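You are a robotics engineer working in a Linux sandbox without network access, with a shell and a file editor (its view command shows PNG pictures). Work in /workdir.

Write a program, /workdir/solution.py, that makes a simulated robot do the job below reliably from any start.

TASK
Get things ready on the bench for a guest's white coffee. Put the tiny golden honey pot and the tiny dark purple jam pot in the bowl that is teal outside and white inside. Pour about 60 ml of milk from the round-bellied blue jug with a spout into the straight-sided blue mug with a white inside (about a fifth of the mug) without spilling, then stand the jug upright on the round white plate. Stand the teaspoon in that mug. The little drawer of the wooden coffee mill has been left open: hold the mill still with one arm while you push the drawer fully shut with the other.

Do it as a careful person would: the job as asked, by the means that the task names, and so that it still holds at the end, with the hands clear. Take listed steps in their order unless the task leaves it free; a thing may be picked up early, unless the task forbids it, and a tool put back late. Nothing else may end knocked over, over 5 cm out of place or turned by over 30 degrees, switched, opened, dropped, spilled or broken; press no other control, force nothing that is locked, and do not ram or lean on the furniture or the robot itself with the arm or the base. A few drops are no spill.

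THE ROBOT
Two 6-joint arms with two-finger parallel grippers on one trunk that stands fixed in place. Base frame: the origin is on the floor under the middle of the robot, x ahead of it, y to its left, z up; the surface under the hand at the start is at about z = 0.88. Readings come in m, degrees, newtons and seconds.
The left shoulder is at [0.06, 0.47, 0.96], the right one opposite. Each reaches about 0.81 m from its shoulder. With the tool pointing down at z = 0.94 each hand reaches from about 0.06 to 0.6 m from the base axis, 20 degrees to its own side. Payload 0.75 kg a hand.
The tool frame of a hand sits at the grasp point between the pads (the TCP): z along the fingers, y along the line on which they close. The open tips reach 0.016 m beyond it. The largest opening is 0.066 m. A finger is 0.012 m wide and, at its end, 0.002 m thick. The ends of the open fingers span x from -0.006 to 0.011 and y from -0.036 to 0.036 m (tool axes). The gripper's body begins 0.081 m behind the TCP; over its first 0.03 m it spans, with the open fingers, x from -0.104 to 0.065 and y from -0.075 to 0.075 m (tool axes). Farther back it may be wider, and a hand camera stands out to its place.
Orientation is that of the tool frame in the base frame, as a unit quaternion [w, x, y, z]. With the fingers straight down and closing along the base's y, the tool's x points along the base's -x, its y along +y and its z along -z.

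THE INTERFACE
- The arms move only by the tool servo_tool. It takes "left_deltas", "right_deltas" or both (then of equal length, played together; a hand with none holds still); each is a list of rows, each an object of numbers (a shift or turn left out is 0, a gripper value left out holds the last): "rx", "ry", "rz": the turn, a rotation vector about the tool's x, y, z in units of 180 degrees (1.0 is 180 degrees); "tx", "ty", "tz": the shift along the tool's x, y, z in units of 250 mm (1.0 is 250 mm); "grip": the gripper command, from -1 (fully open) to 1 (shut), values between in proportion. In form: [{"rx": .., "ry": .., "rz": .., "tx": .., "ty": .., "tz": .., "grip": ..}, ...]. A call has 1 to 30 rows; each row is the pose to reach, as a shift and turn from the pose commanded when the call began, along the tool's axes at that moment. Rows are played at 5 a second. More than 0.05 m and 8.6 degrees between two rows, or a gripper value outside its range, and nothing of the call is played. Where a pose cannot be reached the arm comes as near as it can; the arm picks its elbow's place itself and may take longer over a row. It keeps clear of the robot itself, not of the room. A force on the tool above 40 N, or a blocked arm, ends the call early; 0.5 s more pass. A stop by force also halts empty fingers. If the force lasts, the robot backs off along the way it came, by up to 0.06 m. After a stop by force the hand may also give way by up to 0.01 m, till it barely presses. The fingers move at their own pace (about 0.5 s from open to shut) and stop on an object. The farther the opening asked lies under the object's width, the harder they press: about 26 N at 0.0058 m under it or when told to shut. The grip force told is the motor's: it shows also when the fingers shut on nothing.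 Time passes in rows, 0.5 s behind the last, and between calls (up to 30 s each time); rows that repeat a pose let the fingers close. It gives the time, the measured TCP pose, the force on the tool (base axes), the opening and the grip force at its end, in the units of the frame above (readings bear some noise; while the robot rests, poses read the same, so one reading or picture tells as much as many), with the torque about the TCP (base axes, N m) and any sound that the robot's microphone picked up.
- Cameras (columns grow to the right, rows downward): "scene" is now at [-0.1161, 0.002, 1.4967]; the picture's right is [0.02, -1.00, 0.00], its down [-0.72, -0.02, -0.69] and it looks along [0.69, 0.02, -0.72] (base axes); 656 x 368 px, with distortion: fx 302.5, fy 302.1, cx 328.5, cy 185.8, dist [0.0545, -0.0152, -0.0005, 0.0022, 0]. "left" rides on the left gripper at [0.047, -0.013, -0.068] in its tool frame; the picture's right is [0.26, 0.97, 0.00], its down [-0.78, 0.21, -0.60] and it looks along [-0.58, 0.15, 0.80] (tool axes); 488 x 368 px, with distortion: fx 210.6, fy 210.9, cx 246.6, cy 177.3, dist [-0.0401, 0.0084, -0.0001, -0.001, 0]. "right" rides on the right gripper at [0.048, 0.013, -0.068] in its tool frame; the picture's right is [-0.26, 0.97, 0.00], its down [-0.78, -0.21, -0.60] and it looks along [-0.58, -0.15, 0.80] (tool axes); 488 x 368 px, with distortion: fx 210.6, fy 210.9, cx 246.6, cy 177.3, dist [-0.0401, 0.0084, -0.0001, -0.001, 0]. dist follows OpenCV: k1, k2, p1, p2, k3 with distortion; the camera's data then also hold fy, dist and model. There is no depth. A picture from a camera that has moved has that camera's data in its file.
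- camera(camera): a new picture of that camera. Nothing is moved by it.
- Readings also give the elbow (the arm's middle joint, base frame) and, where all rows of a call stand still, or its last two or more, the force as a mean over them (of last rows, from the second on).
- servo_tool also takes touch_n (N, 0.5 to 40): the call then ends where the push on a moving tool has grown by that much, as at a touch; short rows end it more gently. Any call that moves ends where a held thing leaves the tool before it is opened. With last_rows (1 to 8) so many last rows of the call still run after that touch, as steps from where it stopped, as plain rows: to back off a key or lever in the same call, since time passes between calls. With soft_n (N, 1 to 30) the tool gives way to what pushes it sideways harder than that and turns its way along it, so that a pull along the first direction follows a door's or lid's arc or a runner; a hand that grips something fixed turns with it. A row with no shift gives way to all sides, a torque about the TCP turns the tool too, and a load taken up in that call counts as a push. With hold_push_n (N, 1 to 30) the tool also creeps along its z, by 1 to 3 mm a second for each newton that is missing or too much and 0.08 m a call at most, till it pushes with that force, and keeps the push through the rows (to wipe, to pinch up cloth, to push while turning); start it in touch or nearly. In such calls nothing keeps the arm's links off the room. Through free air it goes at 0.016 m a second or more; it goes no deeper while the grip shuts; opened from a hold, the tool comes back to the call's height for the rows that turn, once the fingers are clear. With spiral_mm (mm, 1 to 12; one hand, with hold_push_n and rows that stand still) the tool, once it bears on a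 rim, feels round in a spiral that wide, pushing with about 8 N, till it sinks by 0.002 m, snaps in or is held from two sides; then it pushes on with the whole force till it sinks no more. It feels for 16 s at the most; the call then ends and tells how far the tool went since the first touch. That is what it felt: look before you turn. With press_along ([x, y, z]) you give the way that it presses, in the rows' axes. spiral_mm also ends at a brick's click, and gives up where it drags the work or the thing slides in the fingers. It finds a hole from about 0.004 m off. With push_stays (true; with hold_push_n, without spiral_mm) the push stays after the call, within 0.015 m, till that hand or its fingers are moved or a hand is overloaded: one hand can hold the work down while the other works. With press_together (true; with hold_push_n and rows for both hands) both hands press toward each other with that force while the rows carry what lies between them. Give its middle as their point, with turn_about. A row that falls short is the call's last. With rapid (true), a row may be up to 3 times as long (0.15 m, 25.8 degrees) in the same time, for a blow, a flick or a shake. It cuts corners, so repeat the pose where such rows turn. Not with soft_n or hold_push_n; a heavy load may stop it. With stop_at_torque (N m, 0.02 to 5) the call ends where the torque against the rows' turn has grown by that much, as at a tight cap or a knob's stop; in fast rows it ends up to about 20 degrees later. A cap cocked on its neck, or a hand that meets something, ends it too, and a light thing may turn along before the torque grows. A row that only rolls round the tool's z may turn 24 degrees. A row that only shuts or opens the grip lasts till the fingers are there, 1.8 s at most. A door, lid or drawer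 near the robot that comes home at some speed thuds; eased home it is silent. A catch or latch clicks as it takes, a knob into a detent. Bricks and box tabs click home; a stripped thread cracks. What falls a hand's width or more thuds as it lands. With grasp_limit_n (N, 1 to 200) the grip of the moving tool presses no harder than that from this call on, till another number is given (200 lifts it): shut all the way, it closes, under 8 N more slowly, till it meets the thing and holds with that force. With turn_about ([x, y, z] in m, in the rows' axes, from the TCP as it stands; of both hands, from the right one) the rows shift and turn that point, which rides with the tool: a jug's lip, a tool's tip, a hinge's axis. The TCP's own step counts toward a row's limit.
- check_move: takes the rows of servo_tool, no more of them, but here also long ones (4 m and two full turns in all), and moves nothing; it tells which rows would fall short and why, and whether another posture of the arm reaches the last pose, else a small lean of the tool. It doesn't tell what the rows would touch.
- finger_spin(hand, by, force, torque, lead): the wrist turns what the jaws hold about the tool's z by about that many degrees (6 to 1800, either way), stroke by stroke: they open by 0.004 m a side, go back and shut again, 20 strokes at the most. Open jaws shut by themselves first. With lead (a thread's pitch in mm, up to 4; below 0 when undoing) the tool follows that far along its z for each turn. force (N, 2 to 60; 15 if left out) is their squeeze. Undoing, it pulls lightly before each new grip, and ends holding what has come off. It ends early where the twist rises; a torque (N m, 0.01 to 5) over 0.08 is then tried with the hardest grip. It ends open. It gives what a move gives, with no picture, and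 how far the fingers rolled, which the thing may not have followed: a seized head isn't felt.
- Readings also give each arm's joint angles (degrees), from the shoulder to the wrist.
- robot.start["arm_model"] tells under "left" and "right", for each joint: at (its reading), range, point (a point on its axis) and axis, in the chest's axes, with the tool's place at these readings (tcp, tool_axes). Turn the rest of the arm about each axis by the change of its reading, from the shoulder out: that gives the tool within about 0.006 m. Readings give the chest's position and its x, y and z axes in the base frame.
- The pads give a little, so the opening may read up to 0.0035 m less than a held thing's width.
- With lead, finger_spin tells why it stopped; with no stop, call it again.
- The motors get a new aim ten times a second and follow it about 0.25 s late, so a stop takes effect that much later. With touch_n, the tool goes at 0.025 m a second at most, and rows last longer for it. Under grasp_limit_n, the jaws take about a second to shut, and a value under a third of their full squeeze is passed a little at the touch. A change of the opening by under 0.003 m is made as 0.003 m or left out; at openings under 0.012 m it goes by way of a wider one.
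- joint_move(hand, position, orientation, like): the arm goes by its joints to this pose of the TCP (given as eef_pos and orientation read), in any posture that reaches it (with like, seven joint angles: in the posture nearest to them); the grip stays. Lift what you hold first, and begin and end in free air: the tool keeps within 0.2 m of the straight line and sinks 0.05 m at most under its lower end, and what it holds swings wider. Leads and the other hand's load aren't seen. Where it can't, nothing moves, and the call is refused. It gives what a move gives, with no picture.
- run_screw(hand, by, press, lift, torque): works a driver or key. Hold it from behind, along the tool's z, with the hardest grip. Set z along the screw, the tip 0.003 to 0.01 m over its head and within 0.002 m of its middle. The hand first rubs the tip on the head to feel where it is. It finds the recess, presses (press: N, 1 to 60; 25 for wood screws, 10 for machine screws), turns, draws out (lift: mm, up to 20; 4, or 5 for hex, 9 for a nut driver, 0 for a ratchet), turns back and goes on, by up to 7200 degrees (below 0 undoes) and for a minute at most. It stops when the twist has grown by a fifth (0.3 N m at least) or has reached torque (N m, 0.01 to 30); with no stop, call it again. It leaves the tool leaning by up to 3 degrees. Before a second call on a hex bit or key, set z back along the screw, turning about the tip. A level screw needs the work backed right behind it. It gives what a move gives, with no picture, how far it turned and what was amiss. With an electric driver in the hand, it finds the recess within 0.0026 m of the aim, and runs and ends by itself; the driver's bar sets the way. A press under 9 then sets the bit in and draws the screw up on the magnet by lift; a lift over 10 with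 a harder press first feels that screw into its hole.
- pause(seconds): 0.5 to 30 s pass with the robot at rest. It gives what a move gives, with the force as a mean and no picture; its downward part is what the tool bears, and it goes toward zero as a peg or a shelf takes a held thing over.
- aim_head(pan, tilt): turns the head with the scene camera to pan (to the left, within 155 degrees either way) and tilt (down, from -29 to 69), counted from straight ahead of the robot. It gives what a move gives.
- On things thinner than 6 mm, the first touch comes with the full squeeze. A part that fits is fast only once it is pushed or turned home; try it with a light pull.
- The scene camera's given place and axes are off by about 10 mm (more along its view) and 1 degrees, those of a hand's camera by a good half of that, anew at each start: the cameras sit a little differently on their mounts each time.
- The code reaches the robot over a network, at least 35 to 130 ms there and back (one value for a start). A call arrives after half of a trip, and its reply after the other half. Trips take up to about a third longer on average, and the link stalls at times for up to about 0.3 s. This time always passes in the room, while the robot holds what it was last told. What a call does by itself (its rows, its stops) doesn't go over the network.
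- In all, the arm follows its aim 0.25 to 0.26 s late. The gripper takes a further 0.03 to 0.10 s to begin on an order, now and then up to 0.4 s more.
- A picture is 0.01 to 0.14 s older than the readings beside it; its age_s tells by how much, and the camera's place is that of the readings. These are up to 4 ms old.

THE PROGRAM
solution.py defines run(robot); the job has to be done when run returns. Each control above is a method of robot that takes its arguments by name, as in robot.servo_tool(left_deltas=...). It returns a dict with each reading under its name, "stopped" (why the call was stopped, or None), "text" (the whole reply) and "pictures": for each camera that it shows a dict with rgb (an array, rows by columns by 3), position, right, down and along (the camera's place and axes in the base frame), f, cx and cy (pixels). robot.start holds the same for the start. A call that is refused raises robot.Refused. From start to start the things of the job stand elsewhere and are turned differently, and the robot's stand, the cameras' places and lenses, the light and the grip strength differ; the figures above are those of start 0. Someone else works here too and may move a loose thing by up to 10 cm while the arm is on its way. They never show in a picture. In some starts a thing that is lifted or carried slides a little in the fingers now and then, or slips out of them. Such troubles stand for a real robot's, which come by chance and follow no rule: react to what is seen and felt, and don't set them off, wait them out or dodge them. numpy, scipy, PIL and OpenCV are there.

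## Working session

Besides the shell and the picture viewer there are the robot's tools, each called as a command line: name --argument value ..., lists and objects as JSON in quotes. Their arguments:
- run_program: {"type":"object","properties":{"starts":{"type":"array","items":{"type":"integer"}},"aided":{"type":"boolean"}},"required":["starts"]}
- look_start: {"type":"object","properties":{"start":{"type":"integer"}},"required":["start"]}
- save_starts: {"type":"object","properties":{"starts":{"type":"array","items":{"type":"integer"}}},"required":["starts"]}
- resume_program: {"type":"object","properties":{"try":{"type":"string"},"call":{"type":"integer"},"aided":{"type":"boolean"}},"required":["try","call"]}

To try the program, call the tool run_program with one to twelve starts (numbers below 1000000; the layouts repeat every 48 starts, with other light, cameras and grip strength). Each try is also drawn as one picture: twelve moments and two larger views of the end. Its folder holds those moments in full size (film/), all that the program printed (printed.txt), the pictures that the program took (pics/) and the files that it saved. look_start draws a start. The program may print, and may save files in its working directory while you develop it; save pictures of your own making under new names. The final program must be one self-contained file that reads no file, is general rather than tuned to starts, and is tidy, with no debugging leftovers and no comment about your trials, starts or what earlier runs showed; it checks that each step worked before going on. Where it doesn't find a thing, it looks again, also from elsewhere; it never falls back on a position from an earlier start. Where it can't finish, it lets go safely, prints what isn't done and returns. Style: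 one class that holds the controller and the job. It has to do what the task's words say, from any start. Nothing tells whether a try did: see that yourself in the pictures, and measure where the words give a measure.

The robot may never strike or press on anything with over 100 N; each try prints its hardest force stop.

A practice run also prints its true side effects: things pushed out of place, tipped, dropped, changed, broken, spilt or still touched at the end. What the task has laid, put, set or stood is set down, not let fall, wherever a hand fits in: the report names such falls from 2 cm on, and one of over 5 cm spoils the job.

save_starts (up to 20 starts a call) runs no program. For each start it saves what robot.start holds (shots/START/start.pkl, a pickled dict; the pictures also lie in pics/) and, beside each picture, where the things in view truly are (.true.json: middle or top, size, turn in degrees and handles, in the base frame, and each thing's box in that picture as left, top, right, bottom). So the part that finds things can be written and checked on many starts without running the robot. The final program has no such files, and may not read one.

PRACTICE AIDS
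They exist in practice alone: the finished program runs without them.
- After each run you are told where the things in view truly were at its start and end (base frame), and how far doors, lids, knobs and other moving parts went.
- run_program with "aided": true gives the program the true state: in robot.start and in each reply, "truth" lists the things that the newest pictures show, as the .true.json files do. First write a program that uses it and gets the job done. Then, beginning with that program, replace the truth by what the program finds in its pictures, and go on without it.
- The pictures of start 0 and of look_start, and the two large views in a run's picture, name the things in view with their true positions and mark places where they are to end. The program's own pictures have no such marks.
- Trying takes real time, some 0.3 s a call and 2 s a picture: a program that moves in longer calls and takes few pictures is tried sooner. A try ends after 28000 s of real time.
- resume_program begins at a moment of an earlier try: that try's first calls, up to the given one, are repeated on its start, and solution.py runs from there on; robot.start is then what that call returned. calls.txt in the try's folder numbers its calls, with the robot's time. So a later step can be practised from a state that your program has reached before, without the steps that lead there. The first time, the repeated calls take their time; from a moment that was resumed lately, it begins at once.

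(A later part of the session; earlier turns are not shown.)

```bash
cd /workdir/dev; cat src/f_job.py
```

```text
    # ------------------------------------------------------------------ the pots

    def lettering(self, view, name):
        """The share of dark marks where a pot's lid should be; the bare bowl has none."""
        lid = self.project(view, moved(self.pose(name), ring(0.017, 0.041)))
        inside = (self.paint([Record(pixels=lid)], view.size) >= 0) & ~self.screen(view)
        size = int(0.4 * np.ptp(lid, axis=0).max()) | 1
        marks = cv2.morphologyEx(2 * np.log(view.shade[..., 2]), cv2.MORPH_BLACKHAT, np.ones((size, size))) > 0.25
        self.debug("check", view, name, marks[inside].sum() / (inside.sum() + 1))
        return marks[inside].sum() / (inside.sum() + 1)

    def put_pot(self, name):
        """Stand a pot in the bowl, to one side of the middle and across from a pot that is there."""
        if self.things[name].holder == "bowl":
            return
        self.glance(name, "bowl")
        heading, lean, roll = grid(np.arange(24) * 15 * DEG, np.array([0, 15, 30]) * DEG, (0, np.pi))
        grip = Record(grasps=fingertips(0, 0.017, heading, lean, roll), costs=0.004 * lean,
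                      opening=OPEN, widths=(0.03, 0.047))
        sides, offset = np.arange(8) * 45 * DEG, 0.019
        for other in self.known():
            if self.things[other].holder == "bowl":
                x, y = self.own_pose(other)[:2, 3]
                sides, offset = np.arctan2(-y, -x) + np.zeros(1), np.clip(0.044 - np.hypot(x, y), 0.015, 0.028)
        side, spin = grid(sides, np.arange(12) * 30 * DEG)
        goals = turn("z", side) @ shift(offset, 0, BOWL_FLOOR) @ turn("z", spin)
        hand = self.move(name, grip, Record(holder="bowl", goals=goals, costs=0.0, above=0.08, opening=0.054))
        if self.lettering(self.look(hand), name) < 0.06:
            self.forget(name)
            raise RuntimeError(f"the {name} is not in the bowl")

    # ------------------------------------------------------------------ the milk

    def pouring(self, azimuth, skew, tilt):
        """The jug's pose with its lip over the mug: its foot swung up toward an azimuth, its spout turned by skew."""
        tilts = np.array([36, 42, 50, 60, 80]) * DEG
        back, above = (np.interp(tilt, tilts, row) * MM for row in ((12, 9, 6, 5, 5), (53, 48, 39, 29, 23)))
        return (shift(*self.pose("mug")[:3, 3]) @ turn("z", azimuth) @ shift(back, 0, MUG_RIM + above)
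                @ turn("y", -np.asarray(tilt)) @ turn("z", skew) @ shift(*-JUG_LIP))

    def pour_merits(self, grasps):
        """Ways to pour (azimuth, skew), and the merit of each grasp (rows) for each of them (columns)."""
        ways = grid(np.arange(36) * 10 * DEG, np.arange(-32, 33, 8) * DEG)
        stations = self.pouring(*ways[..., None], np.array([78, 36, 50, 64]) * DEG)
        gaps = self.load_gaps("right", "jug", grasps, stations, 0.006)
        merits = np.min([self.merit("right", stations[:, i] @ grasps[:, None], gaps + 0.003) for i in (0, 1)], 0)
        return ways.T, np.where(gaps > 0, merits - 0.012 * np.abs(ways[1]), -1)

    def check_unhooked(self):
        """Neither the jug nor the drawer can be moved while the drawer's handle runs through the jug's."""
        if {"jug", "mill"} <= set(self.known()) and self.things["jug"].holder is None:
            if self.distance(moved(self.pose("jug"), JUG_LOOP[None]), ["drawer"], clutter=False)[0] < 0.008:
                raise RuntimeError("the handles of the jug and the drawer are hooked into each other")

    def take_jug(self):
        """Take the jug by its handle in the right hand; if need be, first turn it on the bench by its neck."""
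        if self.held("right") == "jug" and self.width("right") < 0.02:
            return
        self.check_unhooked()
        heading, lean, roll = grid(np.r_[-40:41:20, 140:221:20] * DEG, np.array([5, 20, 35, 45]) * DEG, (0, np.pi))
        neck = Record(grasps=fingertips(0, 0.08, heading, lean, roll) @ shift(z=0.004), opening=OPEN,
                      costs=0.002 * np.abs(np.sin(heading)) + 0.002 * lean, widths=(0.05, 0.064))
        lean, roll = grid(np.array([17, 22, 26]) * DEG, (0, np.pi))
        grasps = fingertips(0.0395, 0.0552 - 0.008 * lean, np.pi, lean, roll)
        prospects = self.pour_merits(grasps)[1].max(1) - 0.02 * np.abs(lean - 22 * DEG)
        self.debug("note", "prospects", prospects.round(4))
        if prospects.max() < -0.5:
            raise RuntimeError("the mug is out of reach")
        handle = Record(grasps=grasps, opening=0.03, costs=prospects.max() - prospects, widths=(0.002, 0.016))

        def merits(stands):
            elbows = np.nan_to_num(self.solve("right", shift(z=0.03) @ stands[:, None] @ grasps)[..., 2])
            return self.grasp_merits("right", "jug", stands, handle) - 0.025 * ramp(elbows, 52 * DEG, 28 * DEG)

        for least in (0.002, -0.008):
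            if self.things["jug"].holder not in HANDS and merits(self.pose("jug")[None]).max() > least:
                break
            self.rearrange("jug", neck, lambda stands: merits(stands).max(1))
            self.park("left")
        choices = merits(self.pose("jug")[None])[0]
        self.debug("note", "handle grasps", choices.round(4))
        if choices.max() < -0.5:
            raise RuntimeError("the jug's handle is out of reach")
        self.pick("right", "jug", grasps[choices.argmax()], handle)

    def watch_post(self, stations):
        """The merit and pose of the left hand that keeps off the jug's stations and sees past the first into the mug."""
        mug, later = self.pose("mug")[:3, 3], self.tool_for("jug", stations)
        heading, roll, pitch, distance = grid(np.arange(24) * 15 * DEG, np.arange(8) * 45 * DEG,
                                              np.array([-25, -10, 5]) * DEG, (0.16, 0.2, 0.25, 0.3))
        eyes = (shift(*mug) @ shift(z=MUG_RIM) @ pointing(heading, 30 * DEG, roll) @ shift(z=-distance)
                @ turn("x", pitch))
        poses = eyes @ np.linalg.inv(self.mount["left"])
        gaps = self.clearance("left", poses, OPEN, later=later)
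        free = gaps > 0.003
        if not free.any():
            return -1.0, None
        around = heading[free, None] + np.linspace(-50, 50, 7) * DEG
        marks = mug + np.stack(np.broadcast_arrays(np.cos(around), np.sin(around), 0.6), -1) * MUG_RADIUS
        rays = marks[..., None, :] + (eyes[free, None, :3, 3] - marks)[..., None, :] * np.linspace(0.3, 1, 9)[:, None]
        centres, radii = self.arm_balls("right", self.solve("right", later[0]), 0.006, self.load("right"))
        clear = (np.linalg.norm(rays[..., None, :] - centres, axis=-1) - radii).min((-1, -2)) > 0.004
        x, y, z = (np.linalg.inv(eyes[free]) @ stations[0] @ shift(z=0.06))[:, :3, 3].T
        jug_aside = ramp(np.hypot(0.5 * x, y + 0.35 * z) / z, 0.35, 0.7)
        merits = (self.merit("left", poses[free], gaps[free] / 2) - 0.04 * distance[free] - 0.006 * jug_aside
                  - 0.03 * ramp(clear.mean(1), 0.9, 0))
        return merits.max(), poses[free][merits.argmax()]

    def plan_pour(self):
        """The way to pour with the jug as it is held, and the left hand's post for watching."""
        ways, merits = self.pour_merits(np.linalg.inv(self.own_pose("jug"))[None])
        plans = []
        for i in np.argsort(-merits[0])[:16]:
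            if merits[0, i] > -0.5:
                merit, post = self.watch_post(self.pouring(*ways[i], np.array([36, 56, 76]) * DEG))
                plans.append((merits[0, i] + merit, ways[i], post))
        merit, way, post = max(plans, key=lambda plan: plan[0], default=(-1, None, None))
        if merit < -0.5:
            raise RuntimeError("there is no room to pour")
        self.debug("note", "pour plan", round(merit, 4), way / DEG, post[:3, 3].round(3))
        return way, post

    def mug_wall(self, view, heights, span):
        """The log colours of the mug's far inner wall, by height (rows) and way round, and where they are in sight."""
        mug = self.pose("mug")
        eye = moved(np.linalg.inv(mug), view.pose[None, :3, 3])[0]
        around = np.arctan2(-eye[1], -eye[0]) + np.arange(-span, span + DEG, 2.5 * DEG)
        wall = np.stack(np.broadcast_arrays(MUG_RADIUS * np.cos(around), MUG_RADIUS * np.sin(around), heights[:, None]), -1)
        mouth = wall + (eye - wall) * (MUG_RIM - wall[..., 2:]) / (eye[2] - wall[..., 2:])
        pixels = self.project(view, moved(mug, wall.reshape(-1, 3))).reshape(wall.shape[:2] + (2,))
        clear = np.hypot(mouth[..., 0], mouth[..., 1]) < MUG_RADIUS - 0.001
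        clear &= self.sample(np.float32(~self.misleading(view, "mug")), pixels) > 0.9
        return 2 * np.log(self.sample(view.shade, pixels) + 1e-3), clear

    def milk_in_mug(self, view, least, most):
        """Millilitres in the mug, between two bounds, by the line that the milk draws on the wall; None without one."""
        heights = np.arange(5, 45, 0.5) * MM
        colours, clear = self.mug_wall(view, heights, 60 * DEG)
        clear = clear[:-4] & clear[4:]
        steps = np.abs(cv2.blur((colours[:-4] - colours[4:]).mean(-1) * clear, (7, 1)))
        strength = (np.minimum(steps, 0.2) * clear).sum(1) / (clear.sum(1) + 8)
        volumes = (heights[2:-2] - MUG_FLOOR) * np.pi * MUG_RADIUS ** 2 * 1e6
        self.debug("milk", view, heights[strength.argmax() + 2], strength, clear)
        strength[(volumes < least) | (volumes > most)] = 0
        return volumes[strength.argmax()] if strength.max() > 0.05 else None

    def tip_jug(self, way, tilt, pace):
        tilts = np.linspace(tilt_of(self.pose("jug")), tilt, 40)[1:]
        self.follow("right", self.tool_for("jug", self.pouring(*way, tilts)), pace)

    def pour_portion(self, way, tilt):
        """Tip the jug so far, let the milk run, tip it back and measure what the mug holds."""
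        try:
            self.tip_jug(way, tilt, 0.4)
            self.now = self.robot.pause(seconds=2.5)
            self.check_load("right")
            self.look("right")
            reached = tilt_of(self.pose("jug"))
        finally:
            self.tip_jug(way, REST_TILT, 0.6)
        self.now = self.robot.pause(seconds=1)
        before, degrees = self.poured.ml, max(reached - self.poured.tilt, 0) / DEG
        ml = self.milk_in_mug(self.look("left", "mug", 0.5, loads=False), before - 5, before + 7 * degrees + 20)
        if ml is None:
            ml = before + 4.5 * degrees * (before > 5)
        self.poured = Record(ml=max(ml, before), tilt=max(reached, self.poured.tilt))
        self.debug("note", "portion", round(tilt / DEG, 1), round(reached / DEG, 1), round(ml))

    def pour_milk(self):
        """Pour in portions, each tipped a little farther, while the left hand's camera sees the milk rise."""
        self.glance("jug", "mug")
        self.park("left")
        self.take_jug()
        way, post = self.plan_pour()
        self.travel("right", self.tool_for("jug", self.pouring(*way, REST_TILT)))
        self.look("right")
        self.travel("left", post)
        self.look("left", "mug", 8.0)
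        self.settle("right", self.tool_for("jug", self.pouring(*way, REST_TILT)), 0.003)
        tilts = np.arange(50, 92) * DEG
        for _ in range(9):
            gaps = self.clearance("right", self.tool_for("jug", self.pouring(*way, tilts)), 0.006, self.load("right"))
            limit = tilts[np.cumsum(gaps < -0.004) == 0].max(initial=0)
            if self.poured.ml > MILK_ML - 5 or self.poured.tilt > limit - 1.5 * DEG:
                break
            step = np.clip((MILK_ML + 1 - self.poured.ml) / 5.6, 1.2, 9) * DEG
            self.pour_portion(way, min(self.poured.tilt + step, limit))
        self.park("left")
        if self.poured.ml < MILK_ML - 10:
            raise RuntimeError(f"the mug holds only {self.poured.ml:.0f} ml")
        print(f"The mug holds about {self.poured.ml:.0f} ml of milk.")

    def put_jug(self):
        """Stand the jug on the plate."""
        if self.things["jug"].holder == "plate":
            return
        self.glance("jug", "plate")
        self.take_jug()
        x, y, heading = grid((-0.015, 0, 0.015), (-0.015, 0, 0.015), np.arange(24) * 15 * DEG)
        self.set_down("jug", Record(holder="plate", goals=shift(x, y, PLATE_FLOOR) @ turn("z", heading),
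                                    costs=0.15 * np.hypot(x, y), above=0.05, opening=0.03))
        self.loosen("jug", (4, 4, 0), 3)
        view = self.register(self.view("right"), ["plate", "jug"])
        self.debug("note", "jug on plate", (self.own_pose("jug")[:3, 3] / MM).round(), round(tilt_of(self.pose("jug")) / DEG))
        if "jug" in view.gone or tilt_of(self.pose("jug")) > 15 * DEG:
            self.forget("jug")
            raise RuntimeError("the jug does not stand on the plate")

    # ------------------------------------------------------------------ the spoon

    def streak_in_mug(self, view):
        """How much darker than the white wall beside it something narrow in the mug is."""
        colours, clear = self.mug_wall(view, np.arange(30, 84) * MM, 90 * DEG)
        marks = cv2.morphologyEx(np.where(clear, colours[..., 2], np.float32(-9)), cv2.MORPH_BLACKHAT, np.ones((1, 19)))
        self.debug("check", view, "spoon", np.sort((marks * clear).max(1))[-4])
        return np.sort((marks * clear).max(1))[-4]

    @staticmethod
    def spoon_grip(alongs, leans, opening):
        """Pinches of the lying spoon's handle, at places along it (mm) and with leans toward its bowl (degrees)."""
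        along, lean, roll = grid(np.array(alongs) * MM, np.array(leans) * DEG, (0, np.pi))
        return Record(grasps=fingertips(along, 0.0005 + 0.005 * np.abs(np.sin(lean)), 0.0, lean, roll),
                      costs=0.001 * roll + 0.1 * np.abs(along + 0.086), opening=opening, widths=(0.0012, 0.013))

    def free_spoon(self, grip, place):
        """Lay the spoon where there is room for one of the grasps that can take it to its place."""
        def merits(stands):
            options = []
            for hand in HANDS:
                prospects = self.place_merits(hand, "spoon", grip.grasps, place).max(1)
                best = np.argsort(-prospects)[:6]
                good = Record(grasps=grip.grasps[best], costs=-prospects[best], opening=grip.opening)
                options.append(self.grasp_merits(hand, "spoon", stands, good))
            return np.max(options, (0, 2))

        self.rearrange("spoon", self.spoon_grip(range(-100, -29, 10), range(-45, 46, 15), 0.019), merits)

    def put_spoon(self):
        """Take the spoon near the end of its handle and stand it in the mug, bowl down, leaning away from the mill."""
        if self.things["spoon"].holder == "mug":
            return
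        self.glance("spoon", "mug")
        grip = self.spoon_grip((-86, -76), (0, 15, 30, 40, 50), 0.026)
        side, lean, spin = grid(np.arange(12) * 30 * DEG, np.array([8, 15]) * DEG, np.arange(8) * 45 * DEG)
        goals = turn("z", side) @ shift(z=MUG_FLOOR + 0.003) @ turn("y", np.pi / 2 + lean) @ turn("x", spin)
        ends = (self.pose("mug") @ turn("z", side) @ shift(0.045, 0, 0.11))[:, :3, 3]
        room = self.distance(ends, {"mill"} & set(self.known()), clutter=False).clip(0, 0.25)
        place = Record(holder="mug", goals=goals @ shift(*-SPOON_TIP), costs=-0.01 * lean - 0.06 * room,
                       above=0.1, opening=0.03)
        if self.things["spoon"].holder is None and self.choose_grasp("spoon", grip, place)[0] < -0.5:
            self.free_spoon(grip, place)
        hand = self.move("spoon", grip, place)
        if self.streak_in_mug(self.look(hand)) < 0.25:
            self.park(hand)
            if self.streak_in_mug(self.register(self.view("scene"))) < 0.17:
                self.forget("spoon")
                raise RuntimeError("the spoon is not in the mug")

    # ------------------------------------------------------------------ the mill

    @staticmethod
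    def pushing(gap, along, heading, lean, roll, steeper):
        """Fingertips on the drawer's front while it is open by a gap; the wider it is open, the steeper they stand."""
        return shift(y=-DRAWER_FRONT - gap) @ fingertips(along, 0.061, heading, lean - steeper * ramp(gap, 0, 0.08), roll)

    def before_push(self, push):
        return shift(z=0.02) @ self.pushing(self.drawer_gap() + 0.02, *push)

    def drawer_pushes(self):
        """Ways for shut fingers to bear on the drawer's front and pass over its handle, and their costs."""
        pushes = grid((-0.029, 0, 0.029), np.r_[15:166:15] * DEG, np.r_[40:81:10] * DEG, np.arange(8) * 45 * DEG,
                      (0, 25 * DEG))
        along, heading, lean, roll, steeper = pushes
        balls = np.r_[FINGER_BALLS[1:], FINGER_BALLS[1:] * (1, -1, 1, 1)]
        poses = self.pose("mill") @ self.pushing(self.drawer_gap(), along, heading, lean, roll, 0)
        gaps = (self.distance(moved(poses, balls[:, :3]), ["drawer"], clutter=False) - balls[:, 3]).min(1)
        costs = (0.1 * np.abs(along) - 0.008 * np.sin(heading) * np.sin(lean - steeper / 2)
                 + 0.014 * ramp(gaps, 0.008, 0))
        return pushes[:, gaps > 0], costs[gaps > 0]

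    @staticmethod
    def mill_holds():
        """Pinches of the hopper's rim and of the lid's corners: the grasps, where to check their room, and costs."""
        side, slant, heading, lean, roll = grid(np.arange(24) * 15 * DEG, np.array([5, 17, 29]) * DEG,
                                                (np.pi / 2, -np.pi / 2), np.r_[0:61:15] * DEG, (0, np.pi))
        rims = (turn("z", side) @ shift(HOPPER_RADIUS, 0, HOPPER_RIM) @ turn("y", slant)
                @ fingertips(0, -0.003, heading, lean, roll) @ shift(z=0.01 / np.cos(lean)))
        costs = 0.01 * np.abs(slant - 17 * DEG) + 0.002 * lean
        side, heading, lean, roll = grid(np.r_[45:360:90] * DEG, np.r_[-45:46:15] * DEG, np.r_[60:91:10] * DEG,
                                         (np.pi / 2, -np.pi / 2))
        corners = turn("z", side) @ fingertips(MILL_CORNER, MILL_LID, np.pi + heading, lean, roll)
        return (np.r_[rims, corners], np.r_[rims, corners @ shift(z=-0.016)],
                np.r_[costs, 0.012 + 0.003 * np.abs(heading) - 0.004 * lean])

    def plan_mill(self, opening):
        """Which hand holds the mill and how, and which pushes the drawer and how."""
        holds, checks, hold_costs = self.mill_holds()
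        pushes, push_costs = self.drawer_pushes()
        mill, plans = self.pose("mill"), []
        stations = mill @ ([self.pushing(gap, *pushes) for gap in np.linspace(0.009, self.drawer_gap() + 0.01, 4)]
                           + [self.before_push(pushes)])
        for holder, pusher in (HANDS, HANDS[::-1]):
            home = mill @ self.pushing(-0.008, *pushes)
            reached = np.flatnonzero(~np.isnan(self.solve(pusher, home)[:, 0]))
            gaps = self.clearance(pusher, stations[:, reached], 0.0, near=("drawer",)).min(0)
            merits = np.where(gaps > 0, self.merit(pusher, home[reached], gaps) - push_costs[reached], -1)
            hold_gaps = self.grasp_gaps(holder, mill @ checks, opening, ())
            free = np.flatnonzero(hold_gaps > 0)
            for i in np.argsort(-merits)[:40:3]:
                if merits[i] > -0.5 and len(free):
                    poses = mill @ holds[free]
                    gaps = self.clearance(holder, poses, opening, near=("mill",), later=stations[:, reached[i]])
                    gaps = np.minimum(gaps, 2 * hold_gaps[free])
                    totals = np.where(gaps > 0, merits[i] + self.merit(holder, poses, gaps) - hold_costs[free], -1)
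                    plans.append((totals.max(), holder, holds[free[totals.argmax()]], pusher, pushes[:, reached[i]]))
        plan = max(plans, key=lambda plan: plan[0], default=(-1,))
        if plan[0] < -0.5:
            raise RuntimeError("there is no room for both hands at the mill")
        self.debug("note", "mill plan", round(plan[0], 4), plan[1], plan[2][:3, 2:].T.round(3).tolist(), plan[4][0], (plan[4][1:] / DEG).round())
        return plan[1:]

    def track_mill(self, hand, doubt=2):
        """The mill's pose by a new view, if it may have shifted by so many millimetres and degrees."""
        self.loosen("mill", (doubt, doubt, 0), (0, 0, doubt))
        self.look(hand)
        return self.pose("mill")

    def push_home(self, holder, pusher, push):
        """Ease the drawer in, step by step, till it holds the fingers back or the mill begins to give way."""
        self.opening[pusher] = 0.0
        gap = self.drawer_gap() + 0.008
        self.travel(pusher, self.pose("mill") @ self.before_push(push), 0.004)
        self.reach(pusher, self.track_mill(pusher) @ self.pushing(gap, *push), 0.002)
        self.settle(pusher, self.track_mill(pusher) @ self.pushing(gap, *push), 0.002)
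        mill = self.track_mill(holder)
        for goal in np.array([45, 28, 19, 12, 6, 3, 0, -2.5, -5, -8]) * MM:
            if goal < gap:
                self.follow(pusher, mill @ self.pushing(np.linspace(gap, goal, 8)[1:], *push),
                            0.15 if goal > 0.02 else 0.05, free=goal > 0.015)
                gap = goal
                self.set_drawer(max(gap, 0))
                front = self.track_mill(holder) @ shift(y=-DRAWER_FRONT)
                given = (np.linalg.inv(mill) @ front)[1, 3] + DRAWER_FRONT
                ahead = -(np.linalg.inv(front) @ self.tool(pusher) @ shift(*TIP))[1, 3]
                self.debug("note", "pushed", round(goal, 4), "given", round(given, 4), "ahead", round(ahead, 4), "z", round((self.tool(pusher) @ shift(*TIP))[2, 3] - BENCH, 4))
                if given > 0.004 or (ahead < 0.005 and (given > 0.0015 or ahead - goal > 0.006)):
                    break
        self.set_drawer(0)
        self.slide(pusher, shift(z=0.007) @ mill @ self.pushing(gap + 0.005, *push), 0.1, free=False)
        self.slide(pusher, shift(z=0.014) @ mill @ self.pushing(max(gap, 0) + 0.018, *push), 0.3, free=False)

    def shut_drawer(self):
        """Hold the mill by its hopper or its lid and push the drawer home with the other hand's fingertips."""
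        self.survey("mill")
        self.check_unhooked()
        pinch = Record(opening=0.034, widths=(0.0005, 0.02))
        holder, hold, pusher, push = self.plan_mill(pinch.opening)
        self.clasp(holder, "mill", hold, pinch)
        self.track_mill(holder, 4)
        self.push_home(holder, pusher, push)
        self.debug("shot", pusher, "mill")
        self.grip(holder, pinch.opening)
        self.withdraw(holder)
        self.survey("mill")
        self.debug("note", "drawer gap", round(self.drawer_gap(), 4))
        if self.drawer_gap() > 0.018:
            raise RuntimeError("the drawer is still open")

    # ------------------------------------------------------------------ the whole job

    def recover(self):
        """After a mishap: forget what has slipped out, and draw empty hands back from what they touch."""
        for hand in HANDS:
            name = self.held(hand)
            if name and self.width(hand) < self.least_width[hand]:
                self.forget(name)
            if not self.held(hand) and self.clearance(hand, self.tool(hand)[None], self.width(hand))[0] < 0.015:
                self.grip(hand, max(self.opening[hand], min(self.width(hand) + 0.02, OPEN)))
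                self.withdraw(hand)

    def put_aside(self):
        """Stand whatever the hands hold on the bench."""
        for hand in filter(self.held, HANDS):
            self.set_down(self.held(hand), self.bench_place(self.held(hand), min(self.width(hand) + 0.024, OPEN)))

    def attempt(self, action, tries):
        """Do a step, with new tries after mishaps; tells whether it got done.

        When the same mishap keeps coming back, the last try starts with empty hands.
        """
        troubles, repeats = [], 0
        while len(troubles) < tries and repeats < 4:
            try:
                if troubles:
                    self.recover()
                if repeats == 3:
                    self.put_aside()
                action()
                return True
            except (RuntimeError, self.robot.Refused) as trouble:
                troubles.append(str(trouble))
                repeats, self.troubled = troubles.count(troubles[-1]), True
                self.debug("note", "TROUBLE", trouble)
                if repeats == 1:
                    print(f"At {self.now['time']:.0f} s: {trouble}.")
        return False

    def begin(self):
        for hand in HANDS:
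            self.view(hand, self.robot.start["pictures"][hand])
        for hand in HANDS:
            self.place_joints(hand, self.solve(hand, self.lookout(hand)))

    def finish(self):
        for hand in sorted(HANDS, key=lambda hand: self.tool(hand)[0, 3]):
            self.park(hand)

    def run(self):
        steps = {"put the honey pot in the bowl": lambda: self.put_pot("honey"),
                 "put the jam pot in the bowl": lambda: self.put_pot("jam"),
                 "pour the milk": self.pour_milk,
                 "stand the jug on the plate": self.put_jug,
                 "stand the teaspoon in the mug": self.put_spoon,
                 "shut the mill's drawer": self.shut_drawer}
        self.attempt(self.begin, 2)
        undone = []
        for description, step in steps.items():
            self.debug("note", "STEP", description)
            if not self.attempt(step, 7):
                undone.append(description)
                self.attempt(self.recover, 1)
                self.attempt(self.put_aside, 3)
        self.attempt(self.finish, 3)
        print("Not done: " + "; ".join(undone) + "." if undone else "All done.")


def run(robot):
    CoffeeJob(robot).run()
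```

```bash
cd /workdir/dev; cat src/d_motion.py src/e_handling.py
```

```text
    # ------------------------------------------------------------------ clearance

    def arm_balls(self, hand, q, width, load=None):
        """Centres and radii of balls that cover an arm; those of its load and its fingers come first."""
        base = self.base(hand)
        elbow, tool = self.links(base, q + self.state[self.slot[hand + " joints"]])
        carried, own = (self.things[load[0]].balls, load[1]) if load else (np.zeros((0, 4)), np.eye(4))
        finger = FINGER_BALLS + (0, width / 2, 0, 0)
        balls = np.r_[finger, finger * (1, -1, 1, 1), HAND_BALLS]
        along = np.arange(6)[:, None] / 6
        upper = base[:3, 3] + (elbow[..., None, :3, 3] - base[:3, 3]) * along[2:]
        centres = [moved(tool @ own, carried[:, :3]), moved(tool, balls[:, :3]), moved(elbow, along * (0, 0, FOREARM)), upper]
        return np.concatenate(centres, -2), np.r_[carried[:, 3], balls[:, 3], LINK_RADII]

    def distance(self, points, names, clutter=True):
        """Distance from points to the named things and to the clutter on the bench."""
        result = np.full(points.shape[:-1], 1.0, np.float32)
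        points = points.astype(np.float32)
        if clutter and self.clutter is not None:
            cells = np.clip(np.int32((points[..., :2] - self.clutter.origin) / self.clutter.cell + 0.5),
                            0, np.array(self.clutter.gap.shape) - 1)
            gap = self.clutter.gap[cells[..., 0], cells[..., 1]]
            result = np.hypot(gap, np.maximum(points[..., 2] - BENCH - self.clutter.height, 0))
        for name in names:
            pose = self.pose(name).astype(np.float32)
            local = (points - pose[:3, 3]) @ pose[:3, :3]
            close = np.abs(local).max(-1) < (0.32 if name == "mill" else 0.19)
            x, y, z = local[close].T
            for cx, cy, hx, hy, rounding, low, high, wall in self.things[name].solids.astype(np.float32):
                side = np.hypot(np.maximum(np.abs(x - cx) - hx, 0), np.maximum(np.abs(y - cy) - hy, 0)) - rounding
                side = np.maximum(side, -side - wall) if wall else side
                rise = np.maximum(low - z, z - high)
                gap = np.hypot(np.maximum(side, 0), np.maximum(rise, 0)) + np.minimum(np.maximum(side, rise), 0)
                result[close] = np.minimum(result[close], gap)
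        return result

    def map_clutter(self, view):
        """Mark the parts of the bench on which something other than the things of the job lies."""
        cell, origin = 0.005, np.array([0.1, -0.8])
        xs, ys = origin[0] + cell * np.arange(150), origin[1] + cell * np.arange(320)
        places = np.c_[grid(xs, ys).T, np.full(len(xs) * len(ys), BENCH + 0.02)]
        pixels = self.project(view, places).reshape(len(xs), len(ys), 2)
        explained = cv2.dilate(np.uint8(self.ranges(view, self.known()) < 9), np.ones((9, 9))) > 0
        odd = self.sample(np.float32((view.maps["bench"] < 0.3) & ~explained & ~self.screen(view)), pixels) > 0.5
        self.bench_front = min([self.bench_front] + [self.pose(name)[0, 3] for name in self.known()
                                                     if self.things[name].holder is None])
        odd[xs < self.bench_front] = False
        odd = cv2.morphologyEx(np.uint8(odd), cv2.MORPH_OPEN, np.ones((4, 4)))
        self.clutter = Record(origin=origin, cell=cell, height=0.055,
                              gap=cv2.distanceTransform(1 - odd, cv2.DIST_L2, 5) * cell - 0.002)
        self.debug("clutter")

    def clearance(self, hand, poses, opening, load=None, near=(), later=()):
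        """The smallest gap round an arm at each tool pose; a joint near its stop counts as a small gap.

        load is a held thing's name with its pose in the tool frame. The fingers and the load may
        touch what is named in near, which may include "bench". later holds tool poses at
        which the other arm is going to be, if not where it is.
        """
        q = self.solve(hand, poses)
        reached = ~np.isnan(q[..., 0])
        result, q = np.full(reached.shape, -1.0), q[reached]
        if not len(q):
            return result
        load = load and (load[0], np.broadcast_to(load[1], poses.shape)[reached])
        centres, radii = self.arm_balls(hand, q, opening, load)
        count = len(radii) - len(HAND_BALLS) - len(LINK_RADII)
        names = [name for name in self.known()
                 if self.things[name].holder not in HANDS and (load is None or name != load[0])]
        gaps = np.c_[self.distance(centres[:, :count], [name for name in names if name not in near]),
                     self.distance(centres[:, count:], names)]
        above = centres[..., 2] - BENCH
        above[:, :count] += "bench" in near
        gaps = np.minimum(gaps, above) - radii
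        other = HANDS[hand == "left"]
        for posture in self.solve(other, later) if len(later) else [self.joints(other)]:
            for centre, radius in zip(*self.arm_balls(other, posture, self.width(other), self.load(other))):
                if np.linalg.norm(centres[:, -12] - centre, axis=-1).min() < 0.45:
                    gaps = np.minimum(gaps, np.linalg.norm(centres - centre, axis=-1) - radii - radius - 0.015)
        stops = np.minimum(q - JOINT_LOW, JOINT_HIGH - q) * (0.1, 0.1, 0.06, 0.1, 0.14, 0.1)
        result[reached] = np.minimum(gaps.min(-1), stops.min(-1))
        return result

    def load(self, hand):
        name = self.held(hand)
        return name and (name, self.own_pose(name))

    # ------------------------------------------------------------------ moving

    @staticmethod
    def line(start, goal, step=0.01):
        """Tool poses along the straight way, without its start."""
        length, angle = apart(start, goal)
        count = int(max(length, 0.16 * angle) / step) + 1
        shares = np.arange(1, count + 1)[:, None] / count
        poses = shift(*(start[:3, 3] + shares * (goal - start)[:3, 3]).T)
        swing = Rotation.from_matrix(goal[:3, :3] @ start[:3, :3].T).as_rotvec()
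        poses[:, :3, :3] = Rotation.from_rotvec(shares * swing).as_matrix() @ start[:3, :3]
        return poses

    def route(self, hand, goal, upright=False):
        """A free way of the tool to a pose; with upright the tool turns about the vertical only."""
        start, load = self.tool(hand, np.clip(self.joints(hand), JOINT_LOW + DEG, JOINT_HIGH - DEG)), self.load(hand)
        opening = max(self.width(hand), self.opening[hand])
        ends = np.array([start, goal])
        end_gaps = self.clearance(hand, ends, opening, load)

        def passable(poses, margin):
            away = np.linalg.norm(poses[:, None, :3, 3] - ends[:, :3, 3], axis=-1)
            needed = np.minimum((end_gaps - 0.003 + 0.2 * away).min(1), margin)
            return self.clearance(hand, poses, opening, load) > np.maximum(needed, -0.03)

        def leg(first, last):
            """The straight way, or where the joints can't follow that, the way on which they turn evenly."""
            poses = self.line(first, last)
            q = self.solve(hand, np.r_[first[None], poses])
            if np.abs(np.diff(q, axis=0)).max() < 25 * DEG:
                return poses
            if not upright and not np.isnan(q[[0, -1]]).any():
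                return self.tool(hand, np.linspace(q[0], q[-1], int(np.abs(q[-1] - q[0]).max() / (2 * DEG)) + 2)[1:])

        nodes = np.array([start, goal, shift(z=0.06) @ start, shift(z=0.06) @ goal])
        for margin, count, scatter in ((0.025, 60, 1.0), (0.022, 300, 1.4), (0.018, 600, 1.8), (0.013, 800, 2.0),
                                       (0.008, 800, 2.5)):
            straight = self.line(start, goal, 0.003)
            picks = self.random.integers(len(straight), size=count)
            extra = straight[picks]
            swings = self.random.normal(size=(count, 3)) * scatter * ((0, 0, 0.5) if upright else (0.25, 0.25, 0.5))
            swings[:, 2] += 2 * np.pi * picks / len(straight) * self.random.choice((-1, 0, 0, 1), count) * (scatter > 1)
            extra[:, :3, :3] = Rotation.from_rotvec(swings).as_matrix() @ extra[:, :3, :3]
            extra[:, :3, 3] += self.random.normal(size=(count, 3)) * scatter * 0.05 + (0, 0, 0.04 * scatter)
            extra[:, :2, 3] += (SHOULDER[hand] - extra[:, :3, 3])[:, :2] * self.random.random((count, 1)) * 0.1 * scatter
            nodes = np.concatenate([nodes, extra[passable(extra, margin) & (extra[:, 0, 3] > 0.16)]])
            lengths, angles = apart(nodes[:, None], nodes[None])
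            q = self.solve(hand, nodes)
            strokes = np.nan_to_num(np.abs(q[:, None] - q).max(-1), nan=9.0)
            costs = np.maximum(lengths, 0.3 * angles) + 0.05 * strokes + 0.02
            costs[(strokes > 150 * DEG) | (angles > 170 * DEG)] = np.inf if upright else 3.0
            cleared = {}
            for _ in range(200):
                totals, before = dijkstra(costs, indices=1, return_predecessors=True)
                if np.isinf(totals[0]):
                    break
                path, node = [], 0
                while node != 1:
                    edge = (node, before[node])
                    if edge not in cleared:
                        poses = leg(*nodes[list(edge)])
                        if poses is None or not passable(poses, margin).all():
                            costs[edge] = costs[edge[::-1]] = np.inf
                            break
                        cleared[edge] = poses
                    path.append(cleared[edge])
                    node = edge[1]
                else:
                    return np.concatenate(path)
        raise RuntimeError(f"the {hand} arm has no free way")

    def lag(self, hand, q, rising):
        """How far from their command friction and weight leave the joints, by the way they last turned."""
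        elbow, tool = self.links(np.eye(4), q)
        lever = np.hypot(*(tool @ shift(z=-0.12))[:2, 3]) + 0.6 * np.hypot(*elbow[:2, 3])
        usual = np.where(rising, (-0.22, 0.15, 0, -0.22, -0.22, -0.22), (0.22, 0.5 + 3.5 * lever, 0.8, 0.22, 0.22, 0.22))
        return usual * DEG + np.where(rising, *self.trim[hand])

    def place_joints(self, hand, q):
        """Go to joint angles by the robot's own joint move, which also sets the command anew."""
        pose = self.read_tool(hand, q)
        self.now = self.robot.joint_move(
            hand=hand, position=pose[:3, 3].tolist(),
            orientation=np.roll(Rotation.from_matrix(pose[:3, :3]).as_quat(), 1).tolist(),
            like=np.insert(q * SENSE[hand] / DEG, 2, 0).tolist())
        self.command[hand] = self.joints(hand) if self.now["stopped"] else q

    def play(self, hand, commands):
        """Send joint commands as rows of tool poses; after a stop the arm is left at ease where it is."""
        for part in np.split(commands, range(30, len(commands), 30)):
            steps = np.linalg.inv(self.read_tool(hand, self.command[hand])) @ self.read_tool(hand, part)
            values = np.c_[steps[:, :3, 3] / 0.25, Rotation.from_matrix(steps[:, :3, :3]).as_rotvec() / np.pi,
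                           np.full(len(part), 1 - 2 * self.opening[hand] / OPEN)]
            rows = [dict(zip(("tx", "ty", "tz", "rx", "ry", "rz", "grip"), row)) for row in values.tolist()]
            self.now = self.robot.servo_tool(**{hand + "_deltas": rows})
            self.command[hand], stopped = part[-1], self.now["stopped"]
            if stopped:
                q = self.joints(hand)
                self.place_joints(hand, q - (self.lag(hand, q, True) + self.lag(hand, q, False)) / 2)
                raise RuntimeError(f"the {hand} arm was {stopped.split(';')[0]}")

    def take_turns(self, start, wanted):
        """Joint angles along a way on which a stretched arm never lifts its shoulder while its elbow bends.

        With a heavy load, the friction of that move reads as a force that stops the arm.
        """
        steps, nod = [start], 0.15 * DEG
        for i, q in enumerate(wanted):
            change = q - steps[-1]
            if steps[-1][2] > self.stretched or change[1] > 0 or change[2] < -nod:
                steps.append(q)
            elif np.abs(change).max() > 2 * DEG or i == len(wanted) - 1:
                for goal in np.linspace(steps[-1], q, int(change[2] / (3.5 * DEG)) + 2)[1:]:
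                    lifted = goal - nod * np.eye(6)[1]
                    lifted[2] = min(steps[-1][2], goal[2]) - nod
                    steps += [lifted, lifted, goal, goal]
        return np.array(steps[1:])

    def lead(self, hand, wanted, pace):
        """Move through joint angles, leading each joint by its lag."""
        if self.held(hand) == "jug":
            wanted = self.take_turns(self.joints(hand), wanted)
        commands, rising, anchor = [self.command[hand]], self.rising[hand], self.joints(hand)
        for q in wanted:
            moving = np.abs(q - anchor) > 0.1 * DEG
            rising, anchor = np.where(moving, q > anchor, rising), np.where(moving, q, anchor)
            commands.append(q - self.lag(hand, q, rising))
        commands = np.array(commands)
        given, true = self.read_tool(hand, commands), self.tool(hand, np.r_[self.joints(hand)[None], wanted])
        strokes = np.abs(np.diff(commands, axis=0)).max(1)
        efforts = [strokes / (13 * DEG), 1.5 * (strokes == 0)]
        for poses, share in ((given, 1.0), (true, pace)):
            lengths, angles = apart(poses[1:], poses[:-1])
            efforts += [lengths / (0.045 * share), angles / (7.8 * DEG * share)]
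        efforts = np.r_[0, np.cumsum(np.max(efforts, 0) + 1e-6)]
        marks = np.linspace(0, efforts[-1], int(efforts[-1]) + 2)[1:]
        if len(marks) > 3:
            marks = np.r_[0.4 * marks[0], marks[:-1], 0.3 * marks[-2] + 0.7 * marks[-1], marks[-1]]
        self.rising[hand] = rising
        self.play(hand, np.array([np.interp(marks, efforts, joint) for joint in commands.T]).T)

    def follow(self, hand, path, pace=1.0, free=True):
        """Move along true tool poses. In free air the lag is learned, and a stop by friction is gone through slowly."""
        wanted = self.solve(hand, path)
        if np.isnan(wanted).any():
            raise RuntimeError(f"the {hand} arm does not reach")
        for stops in range(3):
            try:
                self.lead(hand, wanted, pace / (1 + stops))
                break
            except RuntimeError as trouble:
                if stops == 2 or not free or "force" not in str(trouble) or self.joints(hand)[2] > 50 * DEG:
                    raise
                self.stretched = 52 * DEG
                wanted = wanted[np.abs(wanted - self.joints(hand)).max(1).argmin():]
        if free:
            rising, misses = self.rising[hand], np.clip(self.joints(hand) - wanted[-1], -1.5 * DEG, 1.5 * DEG)
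            self.trim[hand] = np.clip(self.trim[hand] + [misses * rising, misses * ~rising], -3.5 * DEG, 3.5 * DEG)

    def settle(self, hand, goal, tolerance):
        """Take out what is left between the tool and its goal; a stretched arm is allowed more."""
        tolerance += 0.0015 * ramp(self.joints(hand)[2], 60 * DEG, 35 * DEG)
        for _ in range(3):
            length, angle = apart(self.tool(hand), goal)
            if max(length, 0.08 * angle) < tolerance:
                break
            self.follow(hand, goal[None])
        self.debug("settle", hand, ((self.tool(hand) - goal)[:3, 3] / MM).round(1), (self.trim[hand] / DEG).round(1).tolist())

    def slide(self, hand, goal, pace, free=True):
        """Move straight toward a tool pose."""
        self.follow(hand, self.line(self.tool(hand), goal, 0.003), pace, free)

    def reach(self, hand, goal, tolerance=0.0015):
        self.slide(hand, goal, 0.4)
        self.settle(hand, goal, tolerance)

    def withdraw(self, hand):
        """Draw the fingers back along themselves, as far as the arm can."""
        path = self.tool(hand) @ shift(z=-np.arange(1, 15) * 0.005)
        path = path[np.cumsum(np.isnan(self.solve(hand, path)[:, 0])) == 0]
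        if len(path):
            self.follow(hand, path, 0.4, free=False)

    def travel(self, hand, goal, tolerance=0.008):
        """Move to a tool pose by a free way; the jug tips no more than it does at the ends, and goes gently."""
        load = self.held(hand)
        self.follow(hand, self.route(hand, goal, upright=load == "jug"), {None: 1.0, "jug": 0.5}.get(load, 0.75))
        self.settle(hand, goal, tolerance)

    def grip(self, hand, opening):
        self.opening[hand] = opening
        self.play(hand, self.command[hand][None])

    @staticmethod
    def lookout(hand, closer=0.0):
        """Where a hand waits: out of the head's sight, with its camera on the middle of the bench."""
        side = 1 if hand == "left" else -1
        return shift(0.27, (0.36 - closer) * side, BENCH + 0.29) @ pointing((150 * closer - 62) * DEG * side, 18 * DEG)

    def park(self, hand, closer=0.0):
        """Go to the lookout; a hand with the jug goes near it and keeps the jug upright."""
        goal, load = self.lookout(hand, closer), self.load(hand)
        if load and load[0] == "jug":
            goals = self.tool_for("jug", shift(0.3, goal[1, 3], BENCH + 0.1) @ turn("z", np.arange(12) * 30 * DEG))
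            goal = goals[self.merit(hand, goals, self.clearance(hand, goals, self.width(hand), load)).argmax()]
        if apart(self.tool(hand), goal)[0] > 0.05:
            self.travel(hand, goal, 0.05)
        if not load and self.opening[hand] < OPEN:
            self.grip(hand, OPEN)


    # ------------------------------------------------------------------ finding, picking and placing

    def glance(self, *needed):
        """Check the things' places with the head's camera, and survey the bench if anything is amiss."""
        if not set(needed) <= set(self.known()) or self.troubled or self.register(self.view("scene")).gone:
            self.survey(*needed)

    def survey(self, *needed):
        """Bring the things' places up to date; look again, from elsewhere, for needed ones that are missing."""
        free, self.troubled = [hand for hand in HANDS if self.held(hand) is None], False
        for name in self.doubted:
            self.search([self.view("scene")], name)
        for pan, tilt, closer in ((0, 46, 0.0), (20, 50, 0.12), (-20, 50, 0.2)):
            for hand in HANDS:
                self.park(hand, closer * (hand in free))
            if np.abs(np.subtract(self.now["head pan, tilt"], (pan, tilt))).max() > 1:
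                self.now = self.robot.aim_head(pan=pan, tilt=tilt)
            for name in self.doubted:
                self.things[name].pose = None
            self.doubted.clear()
            views = [self.view(camera) for camera in ["scene"] + free]
            self.locate(views)
            if self.known():
                self.map_clutter(views[0])
            self.debug("places")
            missing = [name for name in needed if name not in self.known()]
            if not missing:
                return
        raise RuntimeError("cannot find the " + " and the ".join(missing))

    def look(self, hand, name=None, doubt_mm=2.0, loads=True):
        """Fit a hand's near view to the thing that it goes for, and with loads anew to what the hands carry."""
        if name is not None:
            self.loosen(name, (doubt_mm, doubt_mm, 0), (0, 0, doubt_mm / 3 * (self.things[name].turns > 1)))
        for load in filter(None, map(self.held, HANDS * loads)):
            self.loosen(load, 2, (1.5, 2.5, 1.5))
        view = self.register(self.view(hand))
        if name in view.gone:
            self.doubted.add(name)
            raise RuntimeError(f"the {name} is not where it was")
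        return view

    def grasp_gaps(self, hand, poses, opening, near):
        """The least clearance at tool poses and on the way in to them."""
        gaps = self.clearance(hand, poses, opening, near=near)
        for back in (0.03, 0.065):
            good = gaps > 0
            gaps[good] = np.minimum(gaps[good], self.clearance(hand, poses[good] @ shift(z=-back), opening, near=near))
        return gaps

    def load_gaps(self, hand, name, grasps, stations, opening):
        """The least clearance of each grasp (rows) for each series (columns) of stations of the held thing."""
        gaps = np.ones((len(grasps), len(stations)))
        owns = np.broadcast_to(np.linalg.inv(grasps)[:, None], gaps.shape + (4, 4))
        for station in np.moveaxis(stations, 1, 0):
            good = gaps > 0
            poses = (station @ grasps[:, None])[good]
            gaps[good] = np.minimum(gaps[good], self.clearance(hand, poses, opening, (name, owns[good])))
        return gaps

    def merit(self, hand, poses, gaps):
        """How good tool poses are: room enough, an elbow that isn't stretched and a short way there."""
        q = np.nan_to_num(self.solve(hand, poses), nan=-9.0)
        strokes = np.abs(q - self.joints(hand)).max(-1)
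        return np.minimum(gaps, ROOM) - 0.001 * strokes - 0.012 * ramp(q[..., 2], 46 * DEG, 22 * DEG)

    def grasp_merits(self, hand, name, stands, grip):
        """The merit of each of a grip's grasps (columns) on a thing at each of some poses (rows)."""
        poses = stands[:, None] @ grip.grasps
        gaps = self.grasp_gaps(hand, poses, grip.opening, (name, "bench"))
        return np.where(gaps > 0, self.merit(hand, poses, gaps) - grip.costs, -1)

    def place_merits(self, hand, name, grasps, place):
        """The merit of each grasp (rows) for each of a place's goals (columns)."""
        goals = self.frame(place.holder) @ place.goals
        poses = goals @ grasps[:, None]
        gaps = self.load_gaps(hand, name, grasps, shift(z=place.above) @ goals[:, None], place.opening)
        free = gaps > 0
        gaps[free] = np.minimum(gaps[free], self.grasp_gaps(hand, poses[free], place.opening, (name, "bench")))
        return np.where(gaps > 0, self.merit(hand, poses, gaps) - place.costs, -1)

    def choose_grasp(self, name, grip, place):
        """The merit, hand and grasp that suit best, both where a thing is and at the place where it is to go."""
        options = []
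        for hand in HANDS:
            merits = self.grasp_merits(hand, name, self.pose(name)[None], grip)[0]
            best = np.argsort(-merits)[:30]
            merits = merits[best] + self.place_merits(hand, name, grip.grasps[best], place).max(1, initial=-1)
            options.append((merits.max(), hand, grip.grasps[best[merits.argmax()]]))
        return max(options, key=lambda option: option[0])

    def clasp(self, hand, name, grasp, grip):
        """Go in to a grasp by sight and close the fingers on the thing."""
        self.opening[hand] = grip.opening
        self.travel(hand, self.pose(name) @ grasp @ shift(z=-0.065))
        for back, doubt in ((0.03, 8.0), (0.0, 1.5)):
            self.look(hand, name, doubt)
            goal = self.pose(name) @ grasp @ shift(z=-back)
            aside = np.linalg.inv(self.tool(hand)) @ goal
            if np.hypot(*aside[:2, 3]) > 0.003:
                self.reach(hand, goal @ shift(z=-aside[2, 3]), tolerance=0.002)
            self.reach(hand, goal)
        self.look(hand, name, 1.5)
        self.settle(hand, self.pose(name) @ grasp, 0.002)
        self.grip(hand, 0.0)
        self.least_width[hand] = grip.widths[0]
        self.debug("note", "gripped", name, self.width(hand), self.now[hand + "_gripper_force"])
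        if not grip.widths[0] < self.width(hand) < grip.widths[1]:
            self.grip(hand, grip.opening)
            self.doubted.add(name)
            raise RuntimeError(f"the {name} is not between the fingers")

    def pick(self, hand, name, grasp, grip):
        """Take a thing, lift it off and see how it sits in the hand."""
        self.clasp(hand, name, grasp, grip)
        self.things[name].taken_from = self.pose(name)[:3, 3]
        self.assume(name, np.linalg.inv(self.tool(hand)) @ self.pose(name), (1, 2, 1), 1.5, holder=hand)
        self.slide(hand, shift(z=0.03) @ self.tool(hand), 0.3)
        self.check_load(hand)
        self.look(hand)

    def check_load(self, hand):
        if self.width(hand) < self.least_width[hand]:
            raise RuntimeError(f"the {self.held(hand)} has slipped out")

    def tool_for(self, name, pose):
        """The tool pose that puts a held thing at a pose."""
        return pose @ np.linalg.inv(self.own_pose(name))

    def set_down(self, name, place):
        """Carry a held thing to the best of a place's goals, lower it by sight and let it go."""
        hand = self.things[name].holder
        merits = self.place_merits(hand, name, np.linalg.inv(self.own_pose(name))[None], place)[0]
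        if merits.max(initial=-1) < -0.5:
            raise RuntimeError(f"there is no room to set the {name} down")

        def over(height):
            return self.tool_for(name, shift(z=height) @ self.frame(place.holder) @ place.goals[merits.argmax()])

        self.travel(hand, over(place.above))
        self.look(hand, place.holder, 8.0)
        self.settle(hand, over(place.above), 0.004)
        self.reach(hand, over(0.012), tolerance=0.003)
        self.look(hand, place.holder)
        self.settle(hand, over(0.012), 0.0015)
        self.check_load(hand)
        self.slide(hand, over(-0.002), 0.12, free=False)
        pose = np.linalg.inv(self.frame(place.holder)) @ self.pose(name)
        self.debug("note", "set down", name, (pose[:3, 3] / MM).round(1), pose[:3, 2].round(2))
        self.grip(hand, place.opening)
        self.assume(name, pose, (3, 3, 1), (1, 1, 3), place.holder)
        self.withdraw(hand)

    def move(self, name, grip, place):
        """Take a thing, unless it is in a hand already, and set it down at a place."""
        if self.things[name].holder not in HANDS:
            merit, hand, grasp = self.choose_grasp(name, grip, place)
            self.debug("note", "choose", name, hand, round(merit, 4), (grasp[:3, 2]).round(2), (grasp[:3, 0]).round(2))
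            if merit < -0.5:
                raise RuntimeError(f"no hand has room to move the {name}")
            self.pick(hand, name, grasp, grip)
        hand = self.things[name].holder
        self.set_down(name, place)
        return hand

    def bench_place(self, name, opening):
        """Free places on the bench round a thing; nearer ones cost less."""
        steps = np.array([-105, -70, -45, -30, -15, 0, 15, 30, 45, 70, 105]) * MM
        x, y, heading = grid(steps, steps, np.arange(18) * 20 * DEG)
        thing = self.things[name]
        here = thing.taken_from if thing.holder in HANDS else self.pose(name)[:3, 3]
        goals = shift(here[0] + x, here[1] + y, BENCH) @ turn("z", heading)
        centres = moved(goals, thing.balls[:, :3])
        gaps = (self.distance(centres, self.others(name)) - thing.balls[:, 3]).min(1)
        inside = np.median(centres[..., 0], 1) - self.bench_front
        free = (gaps > 0.012) & (inside > -0.005)
        costs = 0.04 * np.hypot(x, y) + 0.004 * ramp(gaps, 0.03, 0.012) + 0.004 * ramp(inside, 0.02, -0.005)
        return Record(holder=None, goals=goals[free], costs=costs[free], above=0.04, opening=opening)

    def rearrange(self, name, grip, merits):
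        """Move a thing on the bench to where it has the best merits for what comes next."""
        place = self.bench_place(name, grip.opening)
        place.costs = place.costs - 2 * merits(place.goals)
        best = np.argsort(place.costs)[:80]
        place.goals, place.costs = place.goals[best], place.costs[best]
        self.look(self.move(name, grip, place), name)
```

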